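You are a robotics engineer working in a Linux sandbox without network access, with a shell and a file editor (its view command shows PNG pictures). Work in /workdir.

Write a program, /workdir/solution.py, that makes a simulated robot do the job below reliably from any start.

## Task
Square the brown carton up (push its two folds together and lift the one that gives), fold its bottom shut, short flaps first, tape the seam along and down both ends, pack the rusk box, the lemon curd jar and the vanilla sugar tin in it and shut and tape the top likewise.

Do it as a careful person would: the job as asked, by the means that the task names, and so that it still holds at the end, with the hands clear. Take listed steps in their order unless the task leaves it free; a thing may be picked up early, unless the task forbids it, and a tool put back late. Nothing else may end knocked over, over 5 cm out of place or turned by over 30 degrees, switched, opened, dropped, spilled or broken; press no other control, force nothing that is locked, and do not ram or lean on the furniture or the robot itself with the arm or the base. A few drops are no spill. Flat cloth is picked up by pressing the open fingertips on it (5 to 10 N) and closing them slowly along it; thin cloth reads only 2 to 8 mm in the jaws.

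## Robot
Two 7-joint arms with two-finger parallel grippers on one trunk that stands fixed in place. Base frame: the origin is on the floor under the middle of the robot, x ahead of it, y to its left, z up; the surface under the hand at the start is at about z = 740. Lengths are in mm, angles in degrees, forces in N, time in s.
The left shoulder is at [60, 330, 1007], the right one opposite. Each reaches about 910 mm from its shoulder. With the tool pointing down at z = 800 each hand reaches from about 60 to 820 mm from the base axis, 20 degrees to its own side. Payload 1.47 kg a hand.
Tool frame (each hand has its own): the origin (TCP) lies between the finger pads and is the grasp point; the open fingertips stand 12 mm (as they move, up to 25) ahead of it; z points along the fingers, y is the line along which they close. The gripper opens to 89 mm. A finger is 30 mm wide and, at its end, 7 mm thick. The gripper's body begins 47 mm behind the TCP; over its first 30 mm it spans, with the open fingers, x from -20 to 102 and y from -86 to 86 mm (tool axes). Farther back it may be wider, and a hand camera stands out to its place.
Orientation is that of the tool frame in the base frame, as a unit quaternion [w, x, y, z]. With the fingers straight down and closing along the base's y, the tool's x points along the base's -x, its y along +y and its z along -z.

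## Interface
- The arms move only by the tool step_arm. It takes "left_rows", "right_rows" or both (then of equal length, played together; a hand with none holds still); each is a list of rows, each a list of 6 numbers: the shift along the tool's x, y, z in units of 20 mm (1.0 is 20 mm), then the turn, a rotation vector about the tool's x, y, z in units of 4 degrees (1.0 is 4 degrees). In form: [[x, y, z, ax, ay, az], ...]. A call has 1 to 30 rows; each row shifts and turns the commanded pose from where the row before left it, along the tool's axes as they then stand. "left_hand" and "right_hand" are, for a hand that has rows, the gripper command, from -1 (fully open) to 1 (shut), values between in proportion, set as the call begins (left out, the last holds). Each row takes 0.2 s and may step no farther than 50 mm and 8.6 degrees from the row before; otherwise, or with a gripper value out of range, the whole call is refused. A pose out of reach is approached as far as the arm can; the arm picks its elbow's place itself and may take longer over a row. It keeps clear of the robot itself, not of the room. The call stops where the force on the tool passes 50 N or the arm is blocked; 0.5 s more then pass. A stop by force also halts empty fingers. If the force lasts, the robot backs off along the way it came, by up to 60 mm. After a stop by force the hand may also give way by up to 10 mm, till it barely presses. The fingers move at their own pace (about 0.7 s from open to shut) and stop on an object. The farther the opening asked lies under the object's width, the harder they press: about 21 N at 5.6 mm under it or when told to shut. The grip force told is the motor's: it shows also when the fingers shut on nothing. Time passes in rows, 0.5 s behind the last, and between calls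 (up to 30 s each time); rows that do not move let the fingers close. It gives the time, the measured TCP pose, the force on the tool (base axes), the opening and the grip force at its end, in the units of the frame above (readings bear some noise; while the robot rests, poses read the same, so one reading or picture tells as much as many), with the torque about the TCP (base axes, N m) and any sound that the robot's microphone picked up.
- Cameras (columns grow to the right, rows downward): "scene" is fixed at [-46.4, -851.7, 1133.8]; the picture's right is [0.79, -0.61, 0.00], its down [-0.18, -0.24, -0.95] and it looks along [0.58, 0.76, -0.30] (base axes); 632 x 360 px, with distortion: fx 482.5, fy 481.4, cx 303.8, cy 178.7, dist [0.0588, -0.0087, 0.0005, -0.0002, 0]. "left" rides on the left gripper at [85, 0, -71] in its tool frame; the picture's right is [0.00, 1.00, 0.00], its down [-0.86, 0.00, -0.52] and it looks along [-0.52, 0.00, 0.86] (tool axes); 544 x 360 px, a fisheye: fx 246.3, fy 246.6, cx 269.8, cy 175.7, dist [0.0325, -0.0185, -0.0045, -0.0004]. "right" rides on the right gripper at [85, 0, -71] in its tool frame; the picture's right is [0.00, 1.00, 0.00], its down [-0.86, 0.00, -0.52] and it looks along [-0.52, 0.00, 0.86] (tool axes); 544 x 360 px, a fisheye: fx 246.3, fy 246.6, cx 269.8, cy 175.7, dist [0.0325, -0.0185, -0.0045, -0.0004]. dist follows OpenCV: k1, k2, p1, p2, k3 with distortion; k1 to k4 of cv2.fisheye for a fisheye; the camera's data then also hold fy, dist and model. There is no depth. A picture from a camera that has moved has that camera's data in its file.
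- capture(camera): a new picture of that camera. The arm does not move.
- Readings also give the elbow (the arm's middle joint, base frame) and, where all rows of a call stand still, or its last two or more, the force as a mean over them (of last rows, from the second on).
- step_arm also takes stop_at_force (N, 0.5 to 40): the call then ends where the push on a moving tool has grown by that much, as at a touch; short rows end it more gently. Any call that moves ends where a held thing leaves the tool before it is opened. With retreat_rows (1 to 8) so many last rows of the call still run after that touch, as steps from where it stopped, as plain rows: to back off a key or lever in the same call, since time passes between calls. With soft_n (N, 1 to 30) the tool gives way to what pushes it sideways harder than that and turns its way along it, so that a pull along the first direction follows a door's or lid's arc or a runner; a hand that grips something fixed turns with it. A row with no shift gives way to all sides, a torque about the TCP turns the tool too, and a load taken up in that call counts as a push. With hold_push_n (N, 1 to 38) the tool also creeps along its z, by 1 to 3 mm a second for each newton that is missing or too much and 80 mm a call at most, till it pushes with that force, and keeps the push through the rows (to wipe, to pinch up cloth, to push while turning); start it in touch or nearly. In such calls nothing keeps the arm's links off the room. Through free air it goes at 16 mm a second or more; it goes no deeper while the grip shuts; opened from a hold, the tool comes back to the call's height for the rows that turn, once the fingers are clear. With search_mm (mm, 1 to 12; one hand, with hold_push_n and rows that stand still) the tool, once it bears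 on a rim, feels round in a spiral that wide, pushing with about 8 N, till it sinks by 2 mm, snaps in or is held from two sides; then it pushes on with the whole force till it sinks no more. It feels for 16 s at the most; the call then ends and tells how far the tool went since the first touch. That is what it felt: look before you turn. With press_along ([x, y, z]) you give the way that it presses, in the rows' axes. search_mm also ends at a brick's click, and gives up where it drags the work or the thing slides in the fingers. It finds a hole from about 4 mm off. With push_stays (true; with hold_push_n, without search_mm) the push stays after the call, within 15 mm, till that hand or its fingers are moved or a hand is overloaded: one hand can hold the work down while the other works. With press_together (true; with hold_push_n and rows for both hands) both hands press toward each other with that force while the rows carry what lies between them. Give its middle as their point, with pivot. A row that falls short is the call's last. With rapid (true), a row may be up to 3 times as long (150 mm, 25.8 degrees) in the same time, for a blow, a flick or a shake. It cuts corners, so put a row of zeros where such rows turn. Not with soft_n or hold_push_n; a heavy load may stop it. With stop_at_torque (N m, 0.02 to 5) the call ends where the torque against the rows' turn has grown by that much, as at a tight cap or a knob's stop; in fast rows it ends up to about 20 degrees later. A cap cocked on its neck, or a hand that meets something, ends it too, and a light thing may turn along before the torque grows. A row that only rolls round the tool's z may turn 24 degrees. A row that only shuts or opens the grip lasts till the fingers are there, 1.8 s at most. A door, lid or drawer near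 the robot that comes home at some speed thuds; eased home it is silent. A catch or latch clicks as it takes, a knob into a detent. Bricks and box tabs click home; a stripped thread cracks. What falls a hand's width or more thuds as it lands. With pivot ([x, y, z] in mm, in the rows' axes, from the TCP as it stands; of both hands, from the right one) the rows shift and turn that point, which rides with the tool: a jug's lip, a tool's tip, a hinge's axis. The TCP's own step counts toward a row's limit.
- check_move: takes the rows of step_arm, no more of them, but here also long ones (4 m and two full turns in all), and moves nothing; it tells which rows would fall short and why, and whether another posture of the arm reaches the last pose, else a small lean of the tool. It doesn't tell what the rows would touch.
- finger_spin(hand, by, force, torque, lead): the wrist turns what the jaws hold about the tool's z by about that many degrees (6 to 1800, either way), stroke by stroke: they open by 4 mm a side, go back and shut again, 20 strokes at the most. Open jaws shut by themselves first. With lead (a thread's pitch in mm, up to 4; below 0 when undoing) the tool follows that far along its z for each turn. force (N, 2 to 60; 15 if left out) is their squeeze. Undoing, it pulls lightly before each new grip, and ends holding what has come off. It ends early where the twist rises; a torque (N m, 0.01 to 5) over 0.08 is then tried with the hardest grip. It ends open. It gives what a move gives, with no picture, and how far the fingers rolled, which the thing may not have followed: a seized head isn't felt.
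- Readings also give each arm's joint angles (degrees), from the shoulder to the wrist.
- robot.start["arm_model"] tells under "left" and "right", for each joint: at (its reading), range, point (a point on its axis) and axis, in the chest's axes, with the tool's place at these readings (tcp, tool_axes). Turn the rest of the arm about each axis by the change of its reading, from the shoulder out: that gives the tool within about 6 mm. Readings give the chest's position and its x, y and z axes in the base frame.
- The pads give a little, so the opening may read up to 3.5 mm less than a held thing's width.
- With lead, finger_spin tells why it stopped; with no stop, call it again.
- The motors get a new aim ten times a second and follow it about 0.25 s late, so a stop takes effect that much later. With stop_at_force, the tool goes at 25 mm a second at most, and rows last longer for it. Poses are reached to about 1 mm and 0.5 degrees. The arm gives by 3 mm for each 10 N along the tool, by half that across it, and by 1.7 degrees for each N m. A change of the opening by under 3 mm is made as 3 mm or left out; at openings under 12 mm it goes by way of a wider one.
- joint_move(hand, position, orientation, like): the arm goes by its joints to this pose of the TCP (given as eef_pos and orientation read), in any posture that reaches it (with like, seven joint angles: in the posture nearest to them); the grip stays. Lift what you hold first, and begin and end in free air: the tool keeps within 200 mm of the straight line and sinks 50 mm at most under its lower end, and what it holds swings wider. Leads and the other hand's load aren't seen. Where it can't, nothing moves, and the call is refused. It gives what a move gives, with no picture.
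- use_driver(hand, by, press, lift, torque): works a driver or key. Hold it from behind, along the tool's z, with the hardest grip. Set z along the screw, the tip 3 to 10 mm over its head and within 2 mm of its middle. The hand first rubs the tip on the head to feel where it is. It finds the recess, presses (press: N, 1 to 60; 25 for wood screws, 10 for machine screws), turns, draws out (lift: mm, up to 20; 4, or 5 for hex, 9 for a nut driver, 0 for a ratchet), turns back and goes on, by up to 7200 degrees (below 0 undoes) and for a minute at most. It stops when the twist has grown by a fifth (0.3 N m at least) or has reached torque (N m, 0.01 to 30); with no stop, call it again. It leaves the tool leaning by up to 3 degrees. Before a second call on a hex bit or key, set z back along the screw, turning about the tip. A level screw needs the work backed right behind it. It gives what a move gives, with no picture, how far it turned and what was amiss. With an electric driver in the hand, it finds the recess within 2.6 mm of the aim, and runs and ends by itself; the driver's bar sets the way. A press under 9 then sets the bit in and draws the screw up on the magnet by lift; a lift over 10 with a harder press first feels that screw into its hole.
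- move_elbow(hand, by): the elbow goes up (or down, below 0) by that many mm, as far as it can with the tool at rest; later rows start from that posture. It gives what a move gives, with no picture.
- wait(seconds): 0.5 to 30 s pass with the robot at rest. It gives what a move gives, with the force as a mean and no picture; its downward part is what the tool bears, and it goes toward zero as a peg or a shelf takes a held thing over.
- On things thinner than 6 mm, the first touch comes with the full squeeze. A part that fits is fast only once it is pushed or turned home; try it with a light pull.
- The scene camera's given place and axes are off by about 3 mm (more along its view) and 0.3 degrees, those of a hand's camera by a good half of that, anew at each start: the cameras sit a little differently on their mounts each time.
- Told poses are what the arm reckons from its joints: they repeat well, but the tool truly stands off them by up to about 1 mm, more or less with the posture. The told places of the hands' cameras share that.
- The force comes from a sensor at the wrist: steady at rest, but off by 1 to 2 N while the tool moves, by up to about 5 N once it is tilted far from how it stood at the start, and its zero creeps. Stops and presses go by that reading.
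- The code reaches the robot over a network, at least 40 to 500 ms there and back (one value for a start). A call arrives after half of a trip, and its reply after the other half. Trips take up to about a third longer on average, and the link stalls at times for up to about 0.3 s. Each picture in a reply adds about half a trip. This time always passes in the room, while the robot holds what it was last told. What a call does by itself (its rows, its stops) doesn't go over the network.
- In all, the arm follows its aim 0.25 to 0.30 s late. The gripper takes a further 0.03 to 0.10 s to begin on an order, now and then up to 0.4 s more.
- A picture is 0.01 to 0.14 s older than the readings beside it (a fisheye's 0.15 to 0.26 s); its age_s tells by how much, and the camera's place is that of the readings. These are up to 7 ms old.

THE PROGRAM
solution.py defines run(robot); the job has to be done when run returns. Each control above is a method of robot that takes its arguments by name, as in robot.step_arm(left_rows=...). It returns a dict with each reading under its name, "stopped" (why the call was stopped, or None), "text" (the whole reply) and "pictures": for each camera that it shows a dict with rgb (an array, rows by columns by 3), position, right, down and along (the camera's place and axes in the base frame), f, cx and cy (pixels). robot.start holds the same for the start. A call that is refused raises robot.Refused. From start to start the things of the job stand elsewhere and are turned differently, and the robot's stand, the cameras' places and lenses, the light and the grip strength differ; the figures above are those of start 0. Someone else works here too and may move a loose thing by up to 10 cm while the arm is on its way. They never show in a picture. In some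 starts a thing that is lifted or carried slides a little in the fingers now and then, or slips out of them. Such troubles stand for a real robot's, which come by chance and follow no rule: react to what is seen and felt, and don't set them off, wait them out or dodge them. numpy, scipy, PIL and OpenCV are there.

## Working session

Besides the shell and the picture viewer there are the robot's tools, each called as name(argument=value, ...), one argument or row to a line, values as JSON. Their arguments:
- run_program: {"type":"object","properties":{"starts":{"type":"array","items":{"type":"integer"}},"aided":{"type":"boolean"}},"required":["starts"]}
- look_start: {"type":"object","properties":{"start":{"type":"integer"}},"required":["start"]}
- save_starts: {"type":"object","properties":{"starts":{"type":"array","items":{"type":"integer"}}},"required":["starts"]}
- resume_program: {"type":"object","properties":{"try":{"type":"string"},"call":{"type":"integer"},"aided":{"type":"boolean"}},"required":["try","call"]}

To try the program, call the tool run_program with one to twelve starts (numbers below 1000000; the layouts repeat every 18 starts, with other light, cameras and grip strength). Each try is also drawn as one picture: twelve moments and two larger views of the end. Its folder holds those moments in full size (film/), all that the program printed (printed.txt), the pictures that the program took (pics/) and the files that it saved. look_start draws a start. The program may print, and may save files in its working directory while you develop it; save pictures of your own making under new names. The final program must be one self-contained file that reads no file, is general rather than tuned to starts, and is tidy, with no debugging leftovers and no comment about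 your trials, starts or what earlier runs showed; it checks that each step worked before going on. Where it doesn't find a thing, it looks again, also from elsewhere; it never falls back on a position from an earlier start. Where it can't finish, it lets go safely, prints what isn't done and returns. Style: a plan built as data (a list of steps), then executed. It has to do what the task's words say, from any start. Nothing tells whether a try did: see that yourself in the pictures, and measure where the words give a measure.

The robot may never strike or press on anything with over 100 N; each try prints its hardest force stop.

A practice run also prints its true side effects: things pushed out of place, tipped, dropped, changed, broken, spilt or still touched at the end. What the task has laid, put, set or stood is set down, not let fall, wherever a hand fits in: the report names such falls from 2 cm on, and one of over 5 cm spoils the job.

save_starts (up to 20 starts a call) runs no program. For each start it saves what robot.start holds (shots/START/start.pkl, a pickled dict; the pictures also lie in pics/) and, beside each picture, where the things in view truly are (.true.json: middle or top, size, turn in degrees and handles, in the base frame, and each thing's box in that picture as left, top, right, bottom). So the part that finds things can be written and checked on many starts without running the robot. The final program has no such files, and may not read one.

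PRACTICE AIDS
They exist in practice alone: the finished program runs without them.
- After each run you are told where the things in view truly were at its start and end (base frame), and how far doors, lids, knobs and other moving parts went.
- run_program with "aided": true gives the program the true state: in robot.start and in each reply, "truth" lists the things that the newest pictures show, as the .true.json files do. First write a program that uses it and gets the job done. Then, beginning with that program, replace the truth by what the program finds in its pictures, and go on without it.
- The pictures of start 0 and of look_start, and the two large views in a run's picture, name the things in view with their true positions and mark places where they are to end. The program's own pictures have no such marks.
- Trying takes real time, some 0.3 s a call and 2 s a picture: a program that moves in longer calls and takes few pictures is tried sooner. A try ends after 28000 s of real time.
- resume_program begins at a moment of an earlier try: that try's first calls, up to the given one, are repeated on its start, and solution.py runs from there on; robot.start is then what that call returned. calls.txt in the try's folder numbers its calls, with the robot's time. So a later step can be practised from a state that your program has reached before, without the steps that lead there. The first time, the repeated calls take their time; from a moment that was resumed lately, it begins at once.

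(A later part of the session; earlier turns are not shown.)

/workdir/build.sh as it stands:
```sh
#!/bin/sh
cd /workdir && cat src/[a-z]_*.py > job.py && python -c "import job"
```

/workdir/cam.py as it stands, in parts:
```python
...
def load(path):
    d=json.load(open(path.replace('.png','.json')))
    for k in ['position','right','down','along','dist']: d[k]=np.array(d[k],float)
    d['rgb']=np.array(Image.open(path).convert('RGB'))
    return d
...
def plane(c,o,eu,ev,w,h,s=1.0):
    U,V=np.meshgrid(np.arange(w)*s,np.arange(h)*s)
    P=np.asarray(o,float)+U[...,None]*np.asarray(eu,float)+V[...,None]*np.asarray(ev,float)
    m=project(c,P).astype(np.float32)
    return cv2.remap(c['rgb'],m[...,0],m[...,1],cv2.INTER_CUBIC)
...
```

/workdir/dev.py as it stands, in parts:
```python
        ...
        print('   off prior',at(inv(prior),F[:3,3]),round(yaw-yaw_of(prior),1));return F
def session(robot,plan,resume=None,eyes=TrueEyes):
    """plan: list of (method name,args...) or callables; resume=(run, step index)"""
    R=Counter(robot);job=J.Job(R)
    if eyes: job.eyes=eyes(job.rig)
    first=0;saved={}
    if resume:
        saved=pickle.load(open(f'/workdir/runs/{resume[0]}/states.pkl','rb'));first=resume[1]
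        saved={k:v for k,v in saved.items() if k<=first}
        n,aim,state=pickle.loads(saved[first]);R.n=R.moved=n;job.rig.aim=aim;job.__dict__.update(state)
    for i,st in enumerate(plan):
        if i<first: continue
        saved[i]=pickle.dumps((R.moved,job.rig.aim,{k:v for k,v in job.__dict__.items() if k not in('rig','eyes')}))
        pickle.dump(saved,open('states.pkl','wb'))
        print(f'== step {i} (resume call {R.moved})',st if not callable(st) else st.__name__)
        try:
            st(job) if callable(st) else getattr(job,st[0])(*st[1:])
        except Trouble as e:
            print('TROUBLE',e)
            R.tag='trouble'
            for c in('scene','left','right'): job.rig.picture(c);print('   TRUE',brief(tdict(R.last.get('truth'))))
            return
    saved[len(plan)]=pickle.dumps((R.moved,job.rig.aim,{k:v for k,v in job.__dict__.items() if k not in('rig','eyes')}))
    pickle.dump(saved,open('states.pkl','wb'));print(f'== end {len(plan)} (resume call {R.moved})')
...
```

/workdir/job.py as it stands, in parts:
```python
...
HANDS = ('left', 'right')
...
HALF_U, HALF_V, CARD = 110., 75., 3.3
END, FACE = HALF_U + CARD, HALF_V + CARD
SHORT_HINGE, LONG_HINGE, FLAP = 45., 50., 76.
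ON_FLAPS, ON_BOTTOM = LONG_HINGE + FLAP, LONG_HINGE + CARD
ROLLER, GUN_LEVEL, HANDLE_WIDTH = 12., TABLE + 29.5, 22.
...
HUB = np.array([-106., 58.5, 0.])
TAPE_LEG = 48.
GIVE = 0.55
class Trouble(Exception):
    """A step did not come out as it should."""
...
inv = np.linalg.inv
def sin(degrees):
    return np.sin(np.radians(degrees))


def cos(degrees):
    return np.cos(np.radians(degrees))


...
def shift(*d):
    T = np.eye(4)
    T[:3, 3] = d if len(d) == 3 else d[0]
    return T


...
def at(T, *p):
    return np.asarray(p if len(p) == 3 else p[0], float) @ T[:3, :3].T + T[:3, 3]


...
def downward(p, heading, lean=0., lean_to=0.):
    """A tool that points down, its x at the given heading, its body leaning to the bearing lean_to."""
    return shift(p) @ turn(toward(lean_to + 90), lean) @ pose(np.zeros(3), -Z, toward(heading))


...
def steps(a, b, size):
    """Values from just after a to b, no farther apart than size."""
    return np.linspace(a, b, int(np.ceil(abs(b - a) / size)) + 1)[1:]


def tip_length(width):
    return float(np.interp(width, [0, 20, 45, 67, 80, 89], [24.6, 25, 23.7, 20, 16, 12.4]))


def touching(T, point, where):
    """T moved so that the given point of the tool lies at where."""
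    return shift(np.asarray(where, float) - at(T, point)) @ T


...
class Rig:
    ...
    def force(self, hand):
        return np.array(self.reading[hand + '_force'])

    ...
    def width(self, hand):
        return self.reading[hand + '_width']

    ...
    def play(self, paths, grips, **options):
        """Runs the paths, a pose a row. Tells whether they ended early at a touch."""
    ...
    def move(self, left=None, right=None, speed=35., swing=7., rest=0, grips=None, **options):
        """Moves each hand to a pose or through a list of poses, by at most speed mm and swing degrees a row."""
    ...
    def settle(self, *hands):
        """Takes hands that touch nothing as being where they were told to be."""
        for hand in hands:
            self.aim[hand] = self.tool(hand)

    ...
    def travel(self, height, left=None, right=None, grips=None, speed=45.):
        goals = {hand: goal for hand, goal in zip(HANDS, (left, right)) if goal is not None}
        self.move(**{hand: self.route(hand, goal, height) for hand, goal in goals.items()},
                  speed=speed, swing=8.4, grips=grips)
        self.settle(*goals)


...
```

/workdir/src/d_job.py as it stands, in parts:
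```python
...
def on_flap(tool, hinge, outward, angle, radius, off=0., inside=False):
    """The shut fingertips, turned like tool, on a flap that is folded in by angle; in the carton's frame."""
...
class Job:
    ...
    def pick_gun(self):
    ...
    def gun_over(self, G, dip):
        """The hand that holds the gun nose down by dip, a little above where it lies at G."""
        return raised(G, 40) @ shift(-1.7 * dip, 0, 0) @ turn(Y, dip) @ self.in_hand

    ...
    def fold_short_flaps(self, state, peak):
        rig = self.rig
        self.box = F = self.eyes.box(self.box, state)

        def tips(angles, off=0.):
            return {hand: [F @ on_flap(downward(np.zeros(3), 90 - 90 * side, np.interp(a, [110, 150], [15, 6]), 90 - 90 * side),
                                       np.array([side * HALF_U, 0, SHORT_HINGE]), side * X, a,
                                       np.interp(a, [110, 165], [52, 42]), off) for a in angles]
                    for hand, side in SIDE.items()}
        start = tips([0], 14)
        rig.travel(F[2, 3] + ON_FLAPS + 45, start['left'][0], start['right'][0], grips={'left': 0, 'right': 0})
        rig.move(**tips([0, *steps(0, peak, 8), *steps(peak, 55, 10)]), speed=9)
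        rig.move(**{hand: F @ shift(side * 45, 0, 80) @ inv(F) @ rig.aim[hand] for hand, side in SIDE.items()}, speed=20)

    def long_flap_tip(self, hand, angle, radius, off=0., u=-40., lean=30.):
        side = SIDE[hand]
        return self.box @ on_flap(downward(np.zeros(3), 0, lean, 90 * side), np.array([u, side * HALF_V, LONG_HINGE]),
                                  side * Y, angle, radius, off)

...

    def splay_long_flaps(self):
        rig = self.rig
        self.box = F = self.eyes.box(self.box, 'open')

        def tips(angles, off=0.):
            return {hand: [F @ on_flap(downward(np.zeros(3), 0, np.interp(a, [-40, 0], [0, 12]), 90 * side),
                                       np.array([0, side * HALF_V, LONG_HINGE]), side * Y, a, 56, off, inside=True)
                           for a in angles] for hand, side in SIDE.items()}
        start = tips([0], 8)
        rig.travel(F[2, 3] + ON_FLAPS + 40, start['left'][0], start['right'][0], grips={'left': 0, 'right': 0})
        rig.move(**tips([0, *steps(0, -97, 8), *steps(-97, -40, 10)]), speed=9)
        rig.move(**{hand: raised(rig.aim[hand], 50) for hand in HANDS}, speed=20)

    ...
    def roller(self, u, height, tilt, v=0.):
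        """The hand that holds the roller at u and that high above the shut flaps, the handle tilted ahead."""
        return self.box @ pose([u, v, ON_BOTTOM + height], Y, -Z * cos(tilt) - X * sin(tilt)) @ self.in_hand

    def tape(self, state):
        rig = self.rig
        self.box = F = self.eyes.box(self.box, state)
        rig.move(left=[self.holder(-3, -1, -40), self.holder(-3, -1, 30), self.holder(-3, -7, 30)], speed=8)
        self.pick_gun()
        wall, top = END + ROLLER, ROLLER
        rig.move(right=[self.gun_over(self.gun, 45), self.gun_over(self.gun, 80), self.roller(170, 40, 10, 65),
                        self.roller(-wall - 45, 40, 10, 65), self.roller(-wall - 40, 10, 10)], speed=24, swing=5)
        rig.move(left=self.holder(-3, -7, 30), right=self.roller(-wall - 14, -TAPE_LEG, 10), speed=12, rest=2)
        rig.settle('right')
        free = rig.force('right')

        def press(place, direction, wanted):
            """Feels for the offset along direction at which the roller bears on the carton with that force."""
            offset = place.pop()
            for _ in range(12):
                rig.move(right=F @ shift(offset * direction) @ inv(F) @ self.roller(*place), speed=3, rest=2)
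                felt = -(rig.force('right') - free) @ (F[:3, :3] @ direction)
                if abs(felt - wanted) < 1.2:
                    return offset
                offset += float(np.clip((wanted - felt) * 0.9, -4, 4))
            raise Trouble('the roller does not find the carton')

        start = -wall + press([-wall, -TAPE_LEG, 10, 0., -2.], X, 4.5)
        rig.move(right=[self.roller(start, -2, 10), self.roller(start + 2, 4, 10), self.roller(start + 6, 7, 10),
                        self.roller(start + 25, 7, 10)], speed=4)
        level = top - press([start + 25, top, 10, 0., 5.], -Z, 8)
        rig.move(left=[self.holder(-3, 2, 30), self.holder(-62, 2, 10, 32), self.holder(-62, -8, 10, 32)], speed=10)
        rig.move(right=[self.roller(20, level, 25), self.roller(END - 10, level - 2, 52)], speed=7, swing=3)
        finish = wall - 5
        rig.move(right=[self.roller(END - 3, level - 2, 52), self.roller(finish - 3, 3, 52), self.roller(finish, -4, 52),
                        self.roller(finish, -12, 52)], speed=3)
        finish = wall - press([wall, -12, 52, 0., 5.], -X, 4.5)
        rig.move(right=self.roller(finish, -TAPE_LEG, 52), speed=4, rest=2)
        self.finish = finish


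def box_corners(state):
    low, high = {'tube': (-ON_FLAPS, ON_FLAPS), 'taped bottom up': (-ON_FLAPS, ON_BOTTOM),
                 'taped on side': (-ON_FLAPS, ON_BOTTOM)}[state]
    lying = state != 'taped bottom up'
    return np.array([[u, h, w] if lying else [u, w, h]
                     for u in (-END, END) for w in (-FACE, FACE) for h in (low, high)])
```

resume_program(
  try="033_start0",
  call=20,
  aided=true,
)

```text
start 0: the program ran to its end; ended at 187 s after 44 calls; force stops 1, the hardest at 51 N; side effects: carton front bottom is still touched; picture: runs/035_start0/film.png
truly, at the start (base frame, mm): brown carton middle [399.0, -190.0, 742.0], turned -68.0 degrees; rusk box middle [342.0, 223.0, 770.0], turned 23.0 degrees; brown carton inside top [357.0, -207.0, 818.0], turned -68.0 degrees; lemon curd jar middle [363.0, 135.0, 772.0], turned 20.0 degrees; vanilla sugar tin middle [412.0, 57.0, 770.0], turned 20.0 degrees; brown carton back wall middle [455.0, -328.0, 751.0], turned to 178.0 degrees (shut 90.0, open 0.0); gift board middle [372.0, 138.0, 745.0], turned 20.0 degrees; brown carton back top flap middle [538.0, -295.0, 751.0], turned to 0.0 degrees (shut 90.0, open 0.0); brown carton back bottom flap middle [373.0, -362.0, 751.0], turned to 0.0 degrees (shut 90.0, open 0.0); brown carton right top flap middle [547.0, -329.0, 744.0], turned to -0.0 degrees (shut 90.0, open 0.0); brown carton right bottom flap middle [390.0, -393.0, 744.0], turned to -0.0 degrees (shut 90.0, open 0.0); carton leaflet middle [698.0, 23.0, 873.0], turned -90.0 degrees; brown carton left wall middle [385.0, -157.0, 748.0], turned to 2.0 degrees (shut 90.0, open 0.0); brown carton front top flap middle [481.0, -156.0, 742.0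], turned to 0.0 degrees (shut 90.0, open 0.0); brown carton front bottom flap middle [316.0, -223.0, 742.0], turned to 0.0 degrees (shut 90.0, open 0.0); brown carton left top flap middle [464.0, -125.0, 748.0], turned to 0.0 degrees (shut 90.0, open 0.0)
truly, at the end (base frame, mm): brown carton middle [396.0, -159.0, 866.0], turned -104.0 degrees; rusk box middle [342.0, 223.0, 770.0], turned 23.0 degrees; brown carton inside top [470.0, -178.0, 911.0], turned -104.0 degrees; lemon curd jar middle [363.0, 135.0, 772.0], turned 20.0 degrees; vanilla sugar tin middle [412.0, 57.0, 770.0], turned 20.0 degrees; brown carton front bottom flap middle [398.0, -159.0, 955.0], turned to 2.5 degrees (shut 90.0, open 0.0); brown carton back bottom flap middle [544.0, -197.0, 955.0], turned to 0.8 degrees (shut 90.0, open 0.0); brown carton left bottom flap middle [489.0, -103.0, 930.0], turned to 64.4 degrees (shut 90.0, open 0.0); brown carton right bottom flap middle [452.0, -253.0, 929.0], turned to 65.9 degrees (shut 90.0, open 0.0); brown carton left wall middle [498.0, -69.0, 866.0], turned to 89.7 degrees (shut 90.0, open 0.0); brown carton back wall middle [545.0, -197.0, 866.0], turned to 90.3 degrees (shut 90.0, open 0.0); brown carton front top flap middle [396.0, -159.0, 778.0], turned to 0.4 degrees (shut 90.0, open 0.0); brown carton right wall middle [443.0, -286.0, 866.0], turned to 89.7 degrees (shut 90.0, open 0.0); brown carton left top flap middle [498.0, -69.0, 782.0], turned to 0.0 degrees (shut 90.0, open 0.0); brown carton right top flap middle [443.0, -286.0, 782.0], turned to -0.0 degrees (shut 90.0, open 0.0); brown carton back top flap middle [545.0, -197.0, 778.0], turned to -0.2 degrees (shut 90.0, open 0.0)
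truly, parts that move: brown carton back wall turns from 90 (shut) to 0 (open) degrees: 178 at the start, 45 to 178 on the way, 90.3 at the end; brown carton back top flap turns from 90 (shut) to 0 (open) degrees: 0 at the start, -0.3 to 5.2 on the way, -0.2 at the end; brown carton back bottom flap turns from 90 (shut) to 0 (open) degrees: 0 at the start, -0.5 to 4.7 on the way, 0.8 at the end; brown carton right top flap turns from 90 (shut) to 0 (open) degrees: -0 at the start, -0 to -0 on the way, -0 at the end; brown carton right bottom flap turns from 90 (shut) to 0 (open) degrees: -0 at the start, -0 to 98.2 on the way, 65.9 at the end; brown carton left wall turns from 90 (shut) to 0 (open) degrees: 2 at the start, 2 to 135 on the way, 89.7 at the end; brown carton front top flap turns from 90 (shut) to 0 (open) degrees: 0 at the start, -1.9 to 1.2 on the way, 0.4 at the end; brown carton front bottom flap turns from 90 (shut) to 0 (open) degrees: 0 at the start, 0 to 3.7 on the way, 2.5 at the end
  #47 t140 step5 l:[485 -6 869] F[-0.3 0.2 -0.3] w45 q[ 147 -49 -118 111 20 50 -76] r:[ 444 -347 869] F[-1.4 1.5 -0.9] w45 q[ 20 30 -53 117 54 102 53] 
== step 5 (resume call 47) ('fold_short_flaps', 'bottom up', 140)
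  #48 t145 step23 r:[ 410 -179 1116] F[ 0.2 -0.2 0.2] w45 q[ 54 -20 -24 110 -8 88 38] 
   TRUE bottom up [349.0, -163.0, 866.0] -97.0 90 bBf=0 btf=0 bw=90 fBf=0 ftf=1 lBf=0 ltf=0 lw=90 rBf=0
   off prior [0.7 0.1 0. ] 0.0
  #50 t152 step30 l:[443 -25 986] F[-0.4 0.3 -0.3] w0 q[ 152 -9 -111 113 5 56 120] r:[ 407 -319 986] F[-0.7 0.1 -0.2] w0 q[ 27 -30 -30 139 1 65 97] 
  #51 t159 step30 l:[ 434 -103 957] F[-0.3 0.2 -0.2] w0 q[ 166 -32 -109 104 -23 56 146] r:[ 418 -242 958] F[-0.7 0.1 -0.3] w0 q[ 32 -24 -24 142 6 55 104] 
  #52 t160 step3 l:[435 -94 971] F[-0.4 0.1 -0.3] w0 q[ 163 -30 -107 104 -22 57 144] r:[ 416 -250 972] F[-0.3 -0.2 -0.2] w0 q[ 31 -26 -24 141 5 58 104] 
  #53 t162 step5 l:[ 440 -49 1051] F[-0.3 0.3 0. ] w0 q[147 -24 -94 101 -14 67 138] r:[ 410 -296 1051] F[-0.8 0. -0.5] w0 q[ 29 -31 -26 130 2 74 102] 
== step 6 (resume call 53) ('fold_long_flaps', 'bottom short', 0)
  #54 t165 step14 r:[ 410 -181 1115] F[ 0. -0.2 -0.1] w0 q[ 53 -20 -23 111 -8 87 38] 
   TRUE bottom short [350.0, -161.0, 866.0] -97.0 90 bBf=0 btf=0 bw=90 fBf=0 ftf=1 lBf=64 ltf=0 lw=90 rBf=66 rw=90
   off prior [-2.1  0.7  0. ] 0.0
  #56 t172 step27 l:[ 312 -116 998] F[-0.7 -0.1 -0.7] w0 q[164 -31 -80 118 -63 74 10] r:[ 456 -174 976] F[ 0. -0.3 0. ] w88 q[ 50 0 -31 114 5 77 24] 
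  #57 t175 step11 r:[ 456 -174 921] F[-0.9 -0.1 3.4] w89 q[ 49 3 -30 120 7 68 22] 
  #58 t179 step18 l:[ 384 -126 938] F[-5.2 1.9 3. ] w0 q[172 -36 -97 115 -73 67 8] 
  #59 t181 step4 r:[ 456 -174 956] F[0.2 0.3 0. ] w88 q[ 49 1 -30 116 6 74 24] 
  #60 t184 step15 r:[ 542 -231 1016] F[ 0.5 0.3 27.9] w0 q[ 47 15 -43 92 13 87 99] 
  #61 t186 step19 r:[ 524 -228 1014] F[ 0. -0.4 -1.2] w0 q[ 50 10 -42 99 9 84 103] stopped in row 6 (right hand): the force on the tool passed its limit at 51 N (the reading
TROUBLE stopped in row 6 (right hand): the force on the tool passed its limit at 51 N (the readings are from after the stop); the commanded pose is now the measured one
   TRUE [396.0, -159.0, 866.0] -104.0 90 bBf=1 btf=-0 bw=90 fBf=3 ftf=0 lBf=64 ltf=0 lw=90 rBf=66 rtf=-0 rw=90
   TRUE [396.0, -159.0, 866.0] -104.0 90 bBf=1 btf=-0 bw=90 fBf=3 ftf=0 lBf=64 lw=90 rBf=66 rtf=-0 rw=90
   TRUE [396.0, -159.0, 866.0] -104.0 90 bBf=1 btf=-0 bw=90 fBf=3 ftf=0 lBf=64 ltf=0 lw=90 rBf=66 rtf=-0 rw=90
```

```bash
cd /workdir; sed -n 12,32p runs/035_start0/printed.txt | cut -c1-200
```

```text
  #31 t93 step8 l:[446 -72 771] F[-0.3 2.8 -1.7] w59 q[ 31 28 14 120 19 21 116] r:[ 452 -335 916] F[-3.1 -2.6 10.8] w60 q[ 19 -11 -25 137 11 55 -103] 
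  #32 t96 step11 l:[444 47 970] F[-0.4 0.1 -0.5] w59 q[ 21 -5 9 126 21 52 110] 
  #33 t102 step24 r:[ 449 -213 877] F[0.1 1.1 2.9] w59 q[ 26 -5 -9 138 -1 46 -74] 
  #34 t103 step5 r:[ 450 -206 874] F[-1. -3.5 10.3] w60 q[ 26 -4 -8 138 0 46 -73] 
  #35 t108 step22 r:[ 452 -310 917] F[-1.2 0.7 10.3] w60 q[ 19 -12 -19 138 4 54 -93] 
  #36 t110 step7 r:[ 450 -310 932] F[-0.2 0. 0.2] w59 q[ 22 -14 -22 137 2 56 -91] 
== step 4 (resume call 36) ('stand_on_top_flaps',)
  #37 t114 step15 r:[ 434 -212 1068] F[0.1 0.2 0.1] w59 q[ 14 -17 3 118 1 79 16] 
   TRUE tube [448.0, -207.0, 742.0] -88.0 0 bBf=0 btf=0 bw=97 lBf=0 ltf=0 lw=83 rBf=0 rtf=-0 rw=83
   off prior [ 4.  -1.1  0. ] 1.0
  #39 t122 step30 l:[440 -34 927] F[-1. -0.3 -2.8] w45 q[ 159 -37 -118 154 -4 -58 -94] r:[ 451 -374 932] F[-1.5 1.9 -0.5] w45 q[ 24 -3 -63 145 71 76 -32] 
  #40 t123 step3 l:[439 -37 857] F[-0.5 -0.2 -2.7] w45 q[ 165 -59 -126 149 -11 -68 -115] r:[ 451 -379 857] F[-1.7 2.2 -0.4] w45 q[ 15 25 -57 142 85 96 -46] 
  #41 t125 step4 l:[440 -48 858] F[-0.7 0.1 -2.8] w45 q[ 165 -62 -123 147 -8 -67 -119] r:[ 451 -366 858] F[-1.2 2.2 -0.1] w45 q[ 17 23 -58 144 86 94 -46] 
  #42 t127 step10 l:[442 -67 857] F[-1.5 6.7 -2. ] w45 q[ 168 -62 -122 144 -5 -68 -120] r:[ 450 -349 859] F[-1.1 -3.9 -0.7] w45 q[ 21 21 -59 146 88 92 -46] 
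  #43 t129 step3 l:[442 -67 857] F[-1.6 8.9 -1.3] w46 q[ 168 -63 -122 144 -5 -68 -120] r:[ 451 -349 859] F[-1. -7.3 -1. ] w45 q[ 21 20 -59 147 88 91 -46] 
  #44 t135 step30 l:[484 -37 884] F[ 0.1 8.3 -0.7] w46 q[ 150 -48 -116 111 20 46 -75] r:[ 449 -318 885] F[-2.3 -6.8 -1.2] w45 q[ 27 25 -55 121 56 98 55] 
  #45 t137 step3 l:[484 -37 877] F[ 0.8 8.8 -0.8] w46 q[ 151 -49 -118 109 20 48 -73] r:[ 448 -316 879] F[-1.7 -6.8 -1.3] w46 q[ 26 27 -54 120 56 99 57] 
  #46 t138 step4 l:[484 -37 869] F[1.8 8.2 1.5] w46 q[ 152 -50 -119 109 21 48 -74] r:[ 448 -317 869] F[-2.5 -7. -0.5] w46 q[ 25 28 -53 120 56 99 56] 
  #47 t140 step5 l:[485 -6 869] F[-0.3 0.2 -0.3] w45 q[ 147 -49 -118 111 20 50 -76] r:[ 444 -347 869] F[-1.4 1.5 -0.9] w45 q[ 20 30 -53 117 54 102 53] 
== step 5 (resume call 47) ('fold_short_flaps', 'bottom up', 140)
  #48 t145 step23 r:[ 410 -179 1116] F[ 0.2 -0.2 0.2] w45 q[ 54 -20 -24 110 -8 88 38] 
```

View /workdir/runs/035_start0/film.png

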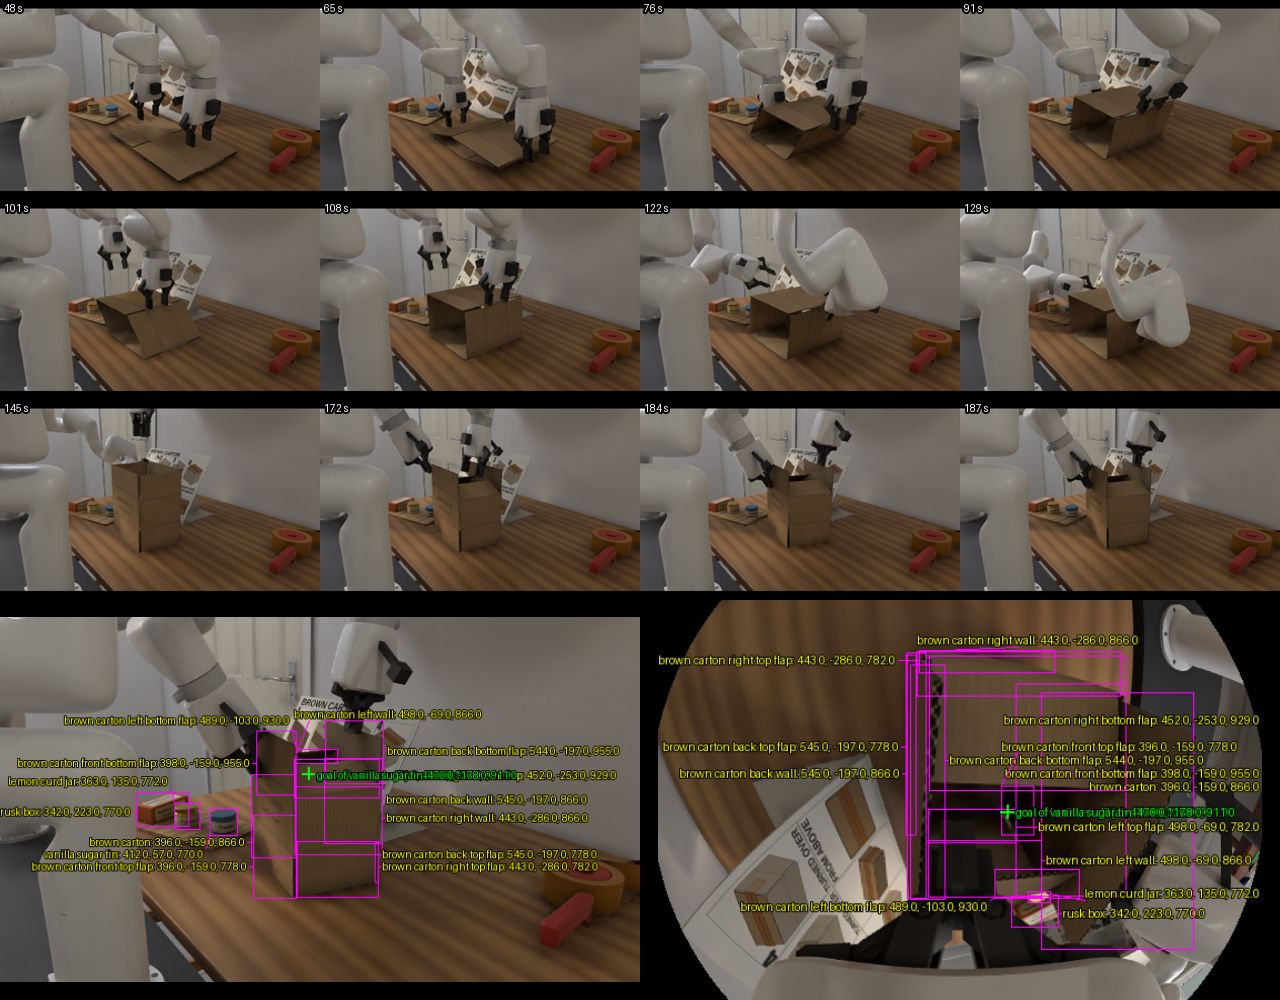

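```bash
cd /workdir
cat tmp/pack.py | head -50; cat tmp/pack3.py | head -60
```

```text
import sys; sys.path.insert(0,'/workdir')
from core import *
import itertools
def box(x,y,z,n=3): return np.array(list(itertools.product(np.linspace(*x,n),np.linspace(*y,n),np.linspace(*z,n+2))))
def outline(w):
    tl=tip_len(w);K=np.interp(w,[0,45,89],[52,72,87]);kz=np.interp(w,[0,45,89],[-42,-50,-68])
    P=[]
    for s in (1,-1):
        P+=[box((-15,15),(s*w/2,s*(w/2+6.5)),(tl-39,tl)),box((-8,8),(s*w/2,s*(w/2+12.5)),(tl-39,tl-7.6)),box((-10,10),(s*50,s*K),(kz-15,kz+8))]
    P+=[box((-22,32),(-50,50),(-123,-45)),box((-58,-32),(-16,16),(-123,-76)),box((74,105),(-14,14),(-100,-62))]
    a=np.radians(np.arange(0,360,30));P+=[np.c_[45*np.cos(a),45*np.sin(a),0*a+z] for z in(-130,-160)]
    return np.vstack(P)
def tool(u,v,al,lean,hz=44):
    a=np.radians(al);b=np.radians(lean);x=np.array([np.cos(a),np.sin(a),0])
    z=-Z*np.cos(b)-x*np.sin(b)
    T=pose([u,v,748+hz-16],z,x);return T@shift(0,0,-16)
def clear(T,w):
    P=at(T,outline(w));P=P[P[:,2]<922]
    if len(P)==0: return 99,99
    return (110-abs(P[:,0])).min(),(75-abs(P[:,1])).min()
def rusk_gap(P,ang):
    Q=at(turn(Z,-ang),P);d=np.maximum(abs(Q[:,:2])-[57.5,26],0);return np.sqrt((d**2).sum(1)+np.maximum(Q[:,2]-792,0)**2).min()
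if __name__=='__main__':
    for al in (20,25,30,35,40,45):
        print('rusk',al,[(dv,np.round(clear(tool(0,dv,al,0),58),1).tolist()) for dv in (0,-3,-6,-9)])
    res=[]
    for ang in (30,35,40):
      res=[]
      for u,v,al,lean in itertools.product((55,60,65,70,75),(-20,-25,-30,-35,-40),(130,135,140,145,150,155,160),(10,15,20,25,30)):
        T=tool(u,v,al,lean);c=min(clear(T,62));P=at(T,outline(62))
        g=rusk_gap(P,ang);gi=rusk_gap(np.array([[u,v,770]]),ang)-28;wall=min(82-u,47+v)
        res.append((round(min(c,g,gi,wall),1),u,v,al,lean,round(c,1),round(g,1),round(gi,1),wall))
      res.sort(reverse=True);print(ang);[print(r) for r in res[:6]]
import sys; sys.path.insert(0,'/workdir'); sys.path.insert(0,'/workdir/tmp')
from pack import *
from scipy.optimize import differential_evolution
O=outline(61)
def tool2(u,v,al,lean,hz=28):
    a=np.radians(al);x=np.array([np.cos(a),np.sin(a),0])
    return shift(u,v,748+hz)@turn(np.cross(Z,x),lean)@pose([0,0,0],-Z,x)@shift(0,0,-16)
def cl(T,splay):
    P=at(T,O);t=np.radians(splay);Q=P[P[:,2]<922]
    h=np.maximum(Q[:,2]-843,0)
    cv=np.where(h>76*np.cos(t)+5,99,(75+h*np.tan(t)-abs(Q[:,1]))*np.where(h>0,np.cos(t),1))
    return (110-abs(Q[:,0])).min(),cv.min()
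for splay in (25,35,45):
    for al in (60,70,80,90):
        best=max((min(cl(tool2(0,v,al,l),splay)),v,l) for v in range(-40,10,2) for l in range(-25,11,2))
        print('rusk',splay,al,np.round(best,1))
    f=lambda p:-min(*cl(tool2(*p),splay),rusk_gap(at(tool2(*p),O),90)-3,p[0]-26-28-3,82-p[0]-3)
    r=differential_evolution(f,[(55,80),(-35,35),(110,185),(0,30)],seed=1,maxiter=40,popsize=12,tol=1e-2);print('round',r.x.round(),-r.fun,cl(tool2(*r.x),splay),rusk_gap(at(tool2(*r.x),O),90))
```

```bash
cd /workdir; ls -t tmp | head -60; ls tmp | grep -i leaf
```

```text
scan2.py
pack3.py
pack2.py
pack.py
m.png
rect.py
hdr.py
s024.py
reach.py
m2.png
```

```bash
cd /workdir; cat > tmp/leaf.py <<'E'
import sys; sys.path.insert(0,'/workdir')
import pickle,glob,numpy as np,cam
from PIL import Image
for f in sorted(glob.glob('runs/035_start0/shot_*.pkl')):
    s=pickle.load(open(f,'rb'));print(f,s['tag'],s['cam'],np.round(s['pic']['position']),list(s['pic'].keys()))
E
python tmp/leaf.py; ls runs/002_start0/pics runs/003_start0/pics runs/004_start0/pics | head -60; python - <<'E'
import json
t=json.load(open('/workdir/shots/0/pics/000_scene.true.json')) if False else None
import glob
f=glob.glob('/workdir/shots/0/**/*scene*.true.json',recursive=True)[0];t=json.load(open(f))
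t=t.get('things',t) if isinstance(t,dict) else t
for x in t: print({k:v for k,v in x.items()})
E
```

```text
runs/035_start0/shot_038.pkl box tube right [ 518. -212. 1139.] ['position', 'right', 'down', 'along', 'f', 'cx', 'cy', 'fy', 'dist', 'model', 'age_s', 'rgb']
runs/035_start0/shot_049.pkl box bottom up right [ 494. -189. 1186.] ['position', 'right', 'down', 'along', 'f', 'cx', 'cy', 'fy', 'dist', 'model', 'age_s', 'rgb']
runs/035_start0/shot_055.pkl box bottom short right [ 494. -192. 1186.] ['position', 'right', 'down', 'along', 'f', 'cx', 'cy', 'fy', 'dist', 'model', 'age_s', 'rgb']
runs/035_start0/shot_062.pkl trouble scene [ -46. -852. 1134.] ['position', 'right', 'down', 'along', 'f', 'cx', 'cy', 'fy', 'dist', 'model', 'age_s', 'rgb']
runs/035_start0/shot_063.pkl trouble left [ 334. -205.  999.] ['position', 'right', 'down', 'along', 'f', 'cx', 'cy', 'fy', 'dist', 'model', 'age_s', 'rgb']
runs/035_start0/shot_064.pkl trouble right [ 525. -314. 1085.] ['position', 'right', 'down', 'along', 'f', 'cx', 'cy', 'fy', 'dist', 'model', 'age_s', 'rgb']
runs/002_start0/pics:
000_left.json
000_left.png
000_right.json
000_right.png
000_scene.json
000_scene.png
002_left.json
002_left.png
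004_left.json
004_left.png
007_left.json
007_left.png
011_right.json
011_right.png
013_right.json
013_right.png
015_right.json
015_right.png
018_right.json
018_right.png
020_right.json
020_right.png
023_right.json
023_right.png

runs/003_start0/pics:
000_left.json
000_left.png
000_right.json
000_right.png
000_scene.json
000_scene.png
002_right.json
002_right.png
004_right.json
004_right.png
007_right.json
007_right.png
009_right.json
009_right.png
011_right.json
011_right.png
014_right.json
014_right.png
016_right.json
016_right.png
019_right.json
019_right.png
021_right.json
021_right.png
023_right.json
023_right.png
026_right.json
026_right.png
028_right.json
028_right.png
031_right.json
031_right.png
033_right.json
{'name': 'brown carton', 'centre': [399.0, -190.0, 742.0], 'size': [220.0, 101.0, 4.0], 'yaw': -68.0, 'tilt': 0, 'foot_top_z': [740.0, 743.0]}
{'name': 'rusk box', 'centre': [342.0, 223.0, 770.0], 'size': [115.0, 52.0, 40.0], 'yaw': 23.0, 'tilt': 0, 'foot_top_z': [750.0, 790.0], 'box': [135, 173, 186, 206]}
{'name': 'brown carton inside', 'top': [357.0, -207.0, 818.0], 'size': [208.0, 138.0], 'yaw': -68.0}
{'name': 'lemon curd jar', 'centre': [363.0, 135.0, 772.0], 'size': [52.0, 52.0, 45.0], 'yaw': 20.0, 'tilt': 0, 'foot_top_z': [750.0, 795.0], 'box': [172, 183, 197, 209]}
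{'name': 'vanilla sugar tin', 'centre': [412.0, 57.0, 770.0], 'size': [56.0, 56.0, 40.0], 'yaw': 20.0, 'tilt': 0, 'foot_top_z': [750.0, 790.0], 'box': [207, 189, 234, 215]}
{'name': 'brown carton back wall', 'centre': [455.0, -328.0, 751.0], 'moves': 'turns', 'axis': [-0.93, -0.38, 0.0], 'pivot': [497.0, -430.0, 749.0], 'now': 178.0, 'shut_open': [90.0, 0.0], 'box': [282, 245, 432, 307]}
{'name': 'gift board', 'centre': [372.0, 138.0, 745.0], 'size': [160.0, 280.0, 10.0], 'yaw': 20.0, 'tilt': 0, 'foot_top_z': [740.0, 750.0], 'box': [135, 190, 256, 232]}
{'name': 'brown carton back top flap', 'centre': [538.0, -295.0, 751.0], 'handles': [[565.0, -283.0, 751.0]], 'moves': 'turns', 'axis': [-0.38, 0.93, 0.0], 'pivot': [502.0, -309.0, 751.0], 'now': 0.0, 'shut_open': [90.0, 0.0], 'box': [314, 231, 442, 275]}
{'name': 'brown carton back bottom flap', 'centre': [373.0, -362.0, 751.0], 'handles': [[359.0, -406.0, 751.0]], 'moves': 'turns', 'axis': [0.38, -0.93, 0.0], 'pivot': [409.0, -348.0, 751.0], 'now': 0.0, 'shut_open': [90.0, 0.0], 'box': [257, 268, 408, 333]}
{'name': 'brown carton right top flap', 'centre': [547.0, -329.0, 744.0], 'handles': [[575.0, -317.0, 744.0]], 'moves': 'turns', 'axis': [0.38, -0.92, 0.03], 'pivot': [512.0, -343.0, 744.0], 'now': -0.0, 'shut_open': [90.0, 0.0], 'box': [430, 259, 442, 275]}
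{'name': 'brown carton right bottom flap', 'centre': [390.0, -393.0, 744.0], 'handles': [[354.0, -382.0, 744.0]], 'moves': 'turns', 'axis': [-0.38, 0.92, -0.03], 'pivot': [425.0, -379.0, 744.0], 'now': -0.0, 'shut_open': [90.0, 0.0], 'box': [297, 303, 409, 334]}
{'name': 'carton leaflet', 'centre': [698.0, 23.0, 873.0], 'size': [420.0, 193.0, 265.0], 'yaw': -90.0, 'tilt': 0, 'foot_top_z': [740.0, 1005.0], 'box': [253, 77, 423, 229]}
{'name': 'brown carton left wall', 'centre': [385.0, -157.0, 748.0], 'moves': 'turns', 'axis': [-0.93, -0.38, 0.0], 'pivot': [414.0, -227.0, 749.0], 'now': 2.0, 'shut_open': [90.0, 0.0], 'box': [215, 232, 310, 267]}
{'name': 'brown carton front top flap', 'centre': [481.0, -156.0, 742.0], 'handles': [[508.0, -145.0, 742.0]], 'moves': 'turns', 'axis': [0.38, -0.93, 0.0], 'pivot': [445.0, -170.0, 742.0], 'now': 0.0, 'shut_open': [90.0, 0.0]}
{'name': 'brown carton front bottom flap', 'centre': [316.0, -223.0, 742.0], 'handles': [[275.0, -202.0, 742.0]], 'moves': 'turns', 'axis': [-0.38, 0.93, 0.0], 'pivot': [352.0, -209.0, 742.0], 'now': 0.0, 'shut_open': [90.0, 0.0], 'box': [185, 268, 297, 307]}
{'name': 'brown carton left top flap', 'centre': [464.0, -125.0, 748.0], 'handles': [[491.0, -114.0, 748.0]], 'moves': 'turns', 'axis': [-0.38, 0.92, -0.03], 'pivot': [429.0, -139.0, 748.0], 'now': 0.0, 'shut_open': [90.0, 0.0], 'box': [247, 219, 329, 246]}
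```

```bash
cd /workdir; cat > tmp/leaf.py <<'E'
import sys; sys.path.insert(0,'/workdir')
import pickle,glob,numpy as np,cam
from PIL import Image
best=[]
for f in sorted(glob.glob('runs/00[2-7]*/pics/*_left.png')+glob.glob('runs/00[2-7]*/pics/*_right.png')):
    c=cam.load(f);d=np.array([698,23,873])-c['position'];n=np.linalg.norm(d);best.append((n+300*(1-d@c['along']/n),f))
best.sort();print(best[:3])
c=cam.load(best[0][1]);ev=np.array([-135,0,-265.]);ev/=np.linalg.norm(ev)
im=cam.plane(c,[745,243,1015],[0,-1,0],ev,1100,800,0.4)
Image.fromarray(im).save('tmp/m.png')
E
python tmp/leaf.py
```

```text
[(np.float64(253.0862154062305), 'runs/002_start0/pics/004_left.png'), (np.float64(256.36758280151287), 'runs/002_start0/pics/002_left.png'), (np.float64(256.8628120702895), 'runs/002_start0/pics/007_left.png')]
```

View /workdir/tmp/m.png

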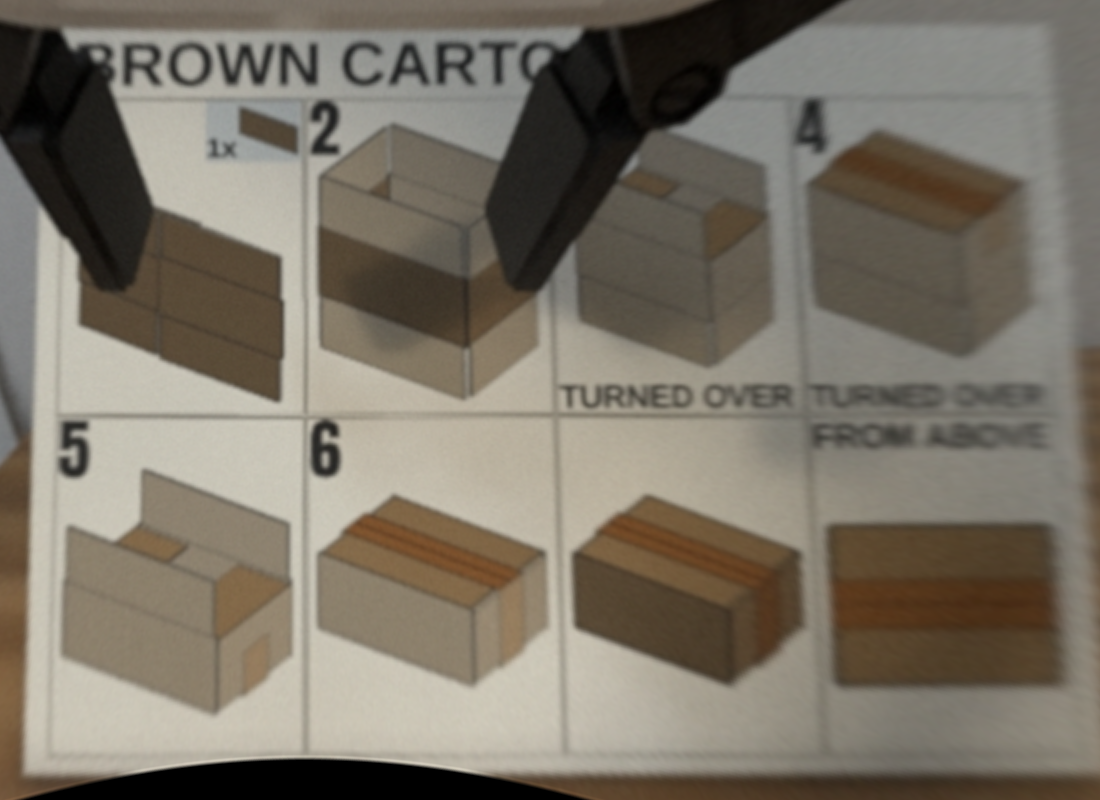

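```bash
cd /workdir
cat > clear.py <<'E'
"""gripper outline and clearances (dev only)"""
import itertools,functools
import numpy as np
from scipy.spatial import cKDTree
from job import at,tip_length,inv
def box(x,y,z,s=9):
    g=[np.linspace(a,b,max(2,int(abs(b-a)/s)+2)) for a,b in (x,y,z)]
    P=np.array(list(itertools.product(*g)))
    return P[np.any([(P[:,i]==g[i][0])|(P[:,i]==g[i][-1]) for i in range(3)],0)]
@functools.lru_cache(None)
def outline(w):
    tl=tip_length(w);K=np.interp(w,[0,45,89],[52,72,87]);kz=np.interp(w,[0,45,89],[-42,-50,-68]);P=[]
    for s in (1,-1):
        P+=[box((-15,15),(s*w/2,s*(w/2+6.5)),(tl-39,tl),6),box((-8,8),(s*w/2,s*(w/2+12.5)),(tl-39,tl-7.6)),box((-10,10),(s*30,s*K),(kz-15,kz+8))]
    P+=[box((-22,32),(-50,50),(-123,-45),12),box((-58,-32),(-16,16),(-123,-76)),box((74,105),(-14,14),(-100,-62))]
    a=np.radians(np.arange(0,360,20));P+=[np.c_[48*np.cos(a),48*np.sin(a),0*a+z] for z in range(-130,-300,-15)]
    return np.vstack(P)
@functools.lru_cache(None)
def tree(w): return cKDTree(outline(w))
def hands(L,wl,R,wr):
    return tree(int(wl/5)*5).query(at(inv(L)@R,outline(int(wr/5)*5)))[0].min()
a=np.radians(np.arange(0,360,15))
GUN=np.vstack([np.c_[-106+54.5*np.cos(a),58.5+54.5*np.sin(a),0*a+z] for z in(-29,0,26)]+[box((-295,-163),(22,44),(-14,14)),box((-60,12),(-12,28),(-29,26))])
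def lowest(T,w): return at(T,outline(int(w/5)*5))[:,2].min()
E
python - <<'E'
s=open('/workdir/dev.py').read()
s=s.replace("def session(",'''import clear
def watch(job):
    rig=job.rig;play=rig.play
    def logged(paths,grips,**o):
        w={h:grips.get(h,rig.width(h)) for h in HANDS};n=len(next(iter(paths.values())));d=[];g=[];low=[]
        for k in [*range(0,n,2),n-1]:
            T={h:paths[h][k] if h in paths else rig.aim[h] for h in HANDS}
            d.append(clear.hands(T['left'],w['left'],T['right'],w['right']))
            if job.in_hand is not None:
                G=at(T['right']@inv(job.in_hand),clear.GUN)
                g.append(clear.tree(int(w['left']/5)*5).query(at(inv(T['left']),G))[0].min())
        if min(d)<25 or (g and min(g)<25): print(f'   ! hands {min(d):.0f} at row {2*np.argmin(d)}/{n}',f'gun-left {min(g):.0f} at {2*np.argmin(g)}' if g else '')
        return play(paths,grips,**o)
    rig.play=logged
def session(''')
s=s.replace("    first=0;saved={}\n","    first=0;saved={};watch(job)\n")
open('/workdir/dev.py','w').write(s)
s=open('/workdir/src/d_job.py').read()
a=s.index("    def long_flap_tip(");b=s.index("    def splay_long_flaps")
s=s[:a]+'''    def feel(self, hand, place, direction, offset, wanted, free):
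        """The offset along direction, a way in the carton's frame, at which the hand at place bears with that force."""
        direction = self.box[:3, :3] @ direction
        for _ in range(12):
            self.rig.move(**{hand: shift(offset * direction) @ place}, speed=3, rest=2)
            felt = -(self.rig.force(hand) - free) @ direction
            if abs(felt - wanted) < 1.2:
                return offset
            offset += float(np.clip((wanted - felt) * 0.6, -3, 3))
        raise Trouble(f'the {hand} hand does not find the carton')

    def fold_long_flaps(self, state):
        rig = self.rig
        self.box = F = self.eyes.box(self.box, state)
        clear = F[2, 3] + ON_FLAPS + 45

        def fork(height):
            T = downward(np.zeros(3), 90, 12, 90)
            return F @ touching(T, [15, 0, tip_length(89)], [0, 48, SHORT_HINGE + height])

        def near(angle, bite=0.):
            T = downward(np.zeros(3), -90, np.interp(angle, [0, 55], [12, 25]), -90)
            hinge = np.array([-45, -HALF_V, LONG_HINGE])
            if angle > 65:
                return F @ on_flap(T, hinge, -Y, angle, np.interp(angle, [65, 90], [74, 55]))
            along, outer = Z * cos(angle) + Y * sin(angle), Z * sin(angle) - Y * cos(angle)
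            bite *= np.interp(angle, [35, 62], [1, 0])
            return F @ touching(T, [0, 0, tip_length(0)], hinge + (FLAP - bite) * along + CARD * outer)

        def far(angle, off=0.):
            T = downward(np.zeros(3), 90, np.interp(angle, [0, 70], [12, 25]), 90)
            return F @ on_flap(T, np.array([45, HALF_V, LONG_HINGE]), Y, angle, np.interp(angle, [40, 90], [60, 55]), off)

        rig.travel(clear, near(0, -20), fork(50), grips={'left': 0, 'right': 89})
        free = rig.force('left')
        rig.move(near(0, -3), fork(-5), speed=6, rest=1)
        bite = self.feel('left', near(0), -Z, 2., 6, free)
        rig.move(left=[near(a, bite) for a in steps(0, 90, 5)] + [self.holder(-45, -42, -5)], speed=7, rest=2)
        if (rig.force('left') - free)[2] < 5:
            raise Trouble('the first long flap did not go down')
        rig.move(right=fork(40), speed=10)
        rig.travel(clear, right=far(0, 25), grips={'right': 0})
        rig.move(right=[far(a) for a in (0, *steps(0, 90, 8))] + [far(90, -3)], speed=9)
        rig.move(left=[self.holder(-45, -38, 0), self.holder(-45, -7, 0), self.holder(-45, -7, -6)], speed=6, rest=1)
        rig.move(right=F @ shift(30, 30, 70) @ inv(F) @ rig.aim['right'], speed=12)

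    def holder(self, u, v, height, lean=25.):
        """The left hand with its fingertips' lower edge that high above the shut flaps."""
        T = downward(np.zeros(3), -90, lean, -90)
        return self.box @ touching(T, [15, 0, tip_length(0)], [u, v, ON_BOTTOM + height])

'''+s[b:]
a=s.index("    def tape(self");b=s.index("def box_corners")
s=s[:a]+'''    def tape(self, state):
        rig = self.rig
        self.box = F = self.eyes.box(self.box, state)
        rig.move(left=[self.holder(-45, -7, 0), self.holder(30, -7, 0), self.holder(30, -7, -6)], speed=8)
        self.pick_gun()
        wall, top = END + ROLLER, ROLLER
        rig.move(right=[self.gun_over(self.gun, 45), self.gun_over(self.gun, 80), self.roller(170, 40, 10, 65),
                        self.roller(-wall - 45, 40, 10, 65), self.roller(-wall - 40, 10, 5)], speed=24, swing=5)
        rig.move(left=self.holder(30, -7, -6), right=self.roller(-wall - 14, -FIRST_LEG, 5), speed=12, rest=2)
        rig.settle('right')
        free = rig.force('right')

        start = -wall + self.feel('right', self.roller(-wall, -FIRST_LEG, 5), X, -2., 4.5, free)
        rig.move(right=[self.roller(start, -2, 5), self.roller(start + 2, 4, 7), self.roller(start + 6, 7, 10),
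                        self.roller(start + 25, 7, 10)], speed=4)
        level = top - self.feel('right', self.roller(start + 25, top, 10), -Z, 5., 8, free)
        rig.move(left=[self.holder(30, -7, 2), self.holder(10, -66, 2, 32), self.holder(10, -66, -7, 32)], speed=10)
        rig.move(right=[self.roller(20, level, 25), self.roller(END - 10, level - 2, 52)], speed=7, swing=3)
        finish = wall - 5
        rig.move(right=[self.roller(END - 3, level - 2, 52), self.roller(finish - 3, 3, 52), self.roller(finish, -4, 52),
                        self.roller(finish, -12, 52)], speed=3)
        finish = wall - self.feel('right', self.roller(wall, -12, 52), -X, 5., 4.5, free)
        rig.move(right=self.roller(finish, -LAST_LEG, 52), speed=4, rest=2)
        self.finish = finish

    def cut(self, tilt):
        self.rig.move(right=self.roller(self.finish, -LAST_LEG, tilt), swing=2, rest=2)

'''+'\n'+s[b:]
s=s.replace('''        rig.move(**tips([0, *steps(0, peak, 8), *steps(peak, 55, 10)]), speed=9)
''','''        rig.move(**tips([0, *steps(0, peak, 8), peak, peak, *steps(peak, 55, 10)]), speed=9)
''')
open('/workdir/src/d_job.py','w').write(s)
s=open('/workdir/src/a_base.py').read()
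s=s.replace("TAPE_LEG = 48.","FIRST_LEG, LAST_LEG = 60., 70.")
open('/workdir/src/a_base.py','w').write(s)
E
./build.sh; cat > solution.py <<'E'
import sys; sys.path.insert(0,'/workdir')
from dev import *
PLAN=[('survey',),('park_gun',),('slide_flat',),('square_up',),('stand_on_top_flaps',),('fold_short_flaps','bottom up',150),('fold_long_flaps','bottom short'),peek,('tape','bottom shut'),peek]
def run(robot): session(robot,PLAN,('035_start0',5))
E
```

```text
(no output)
```

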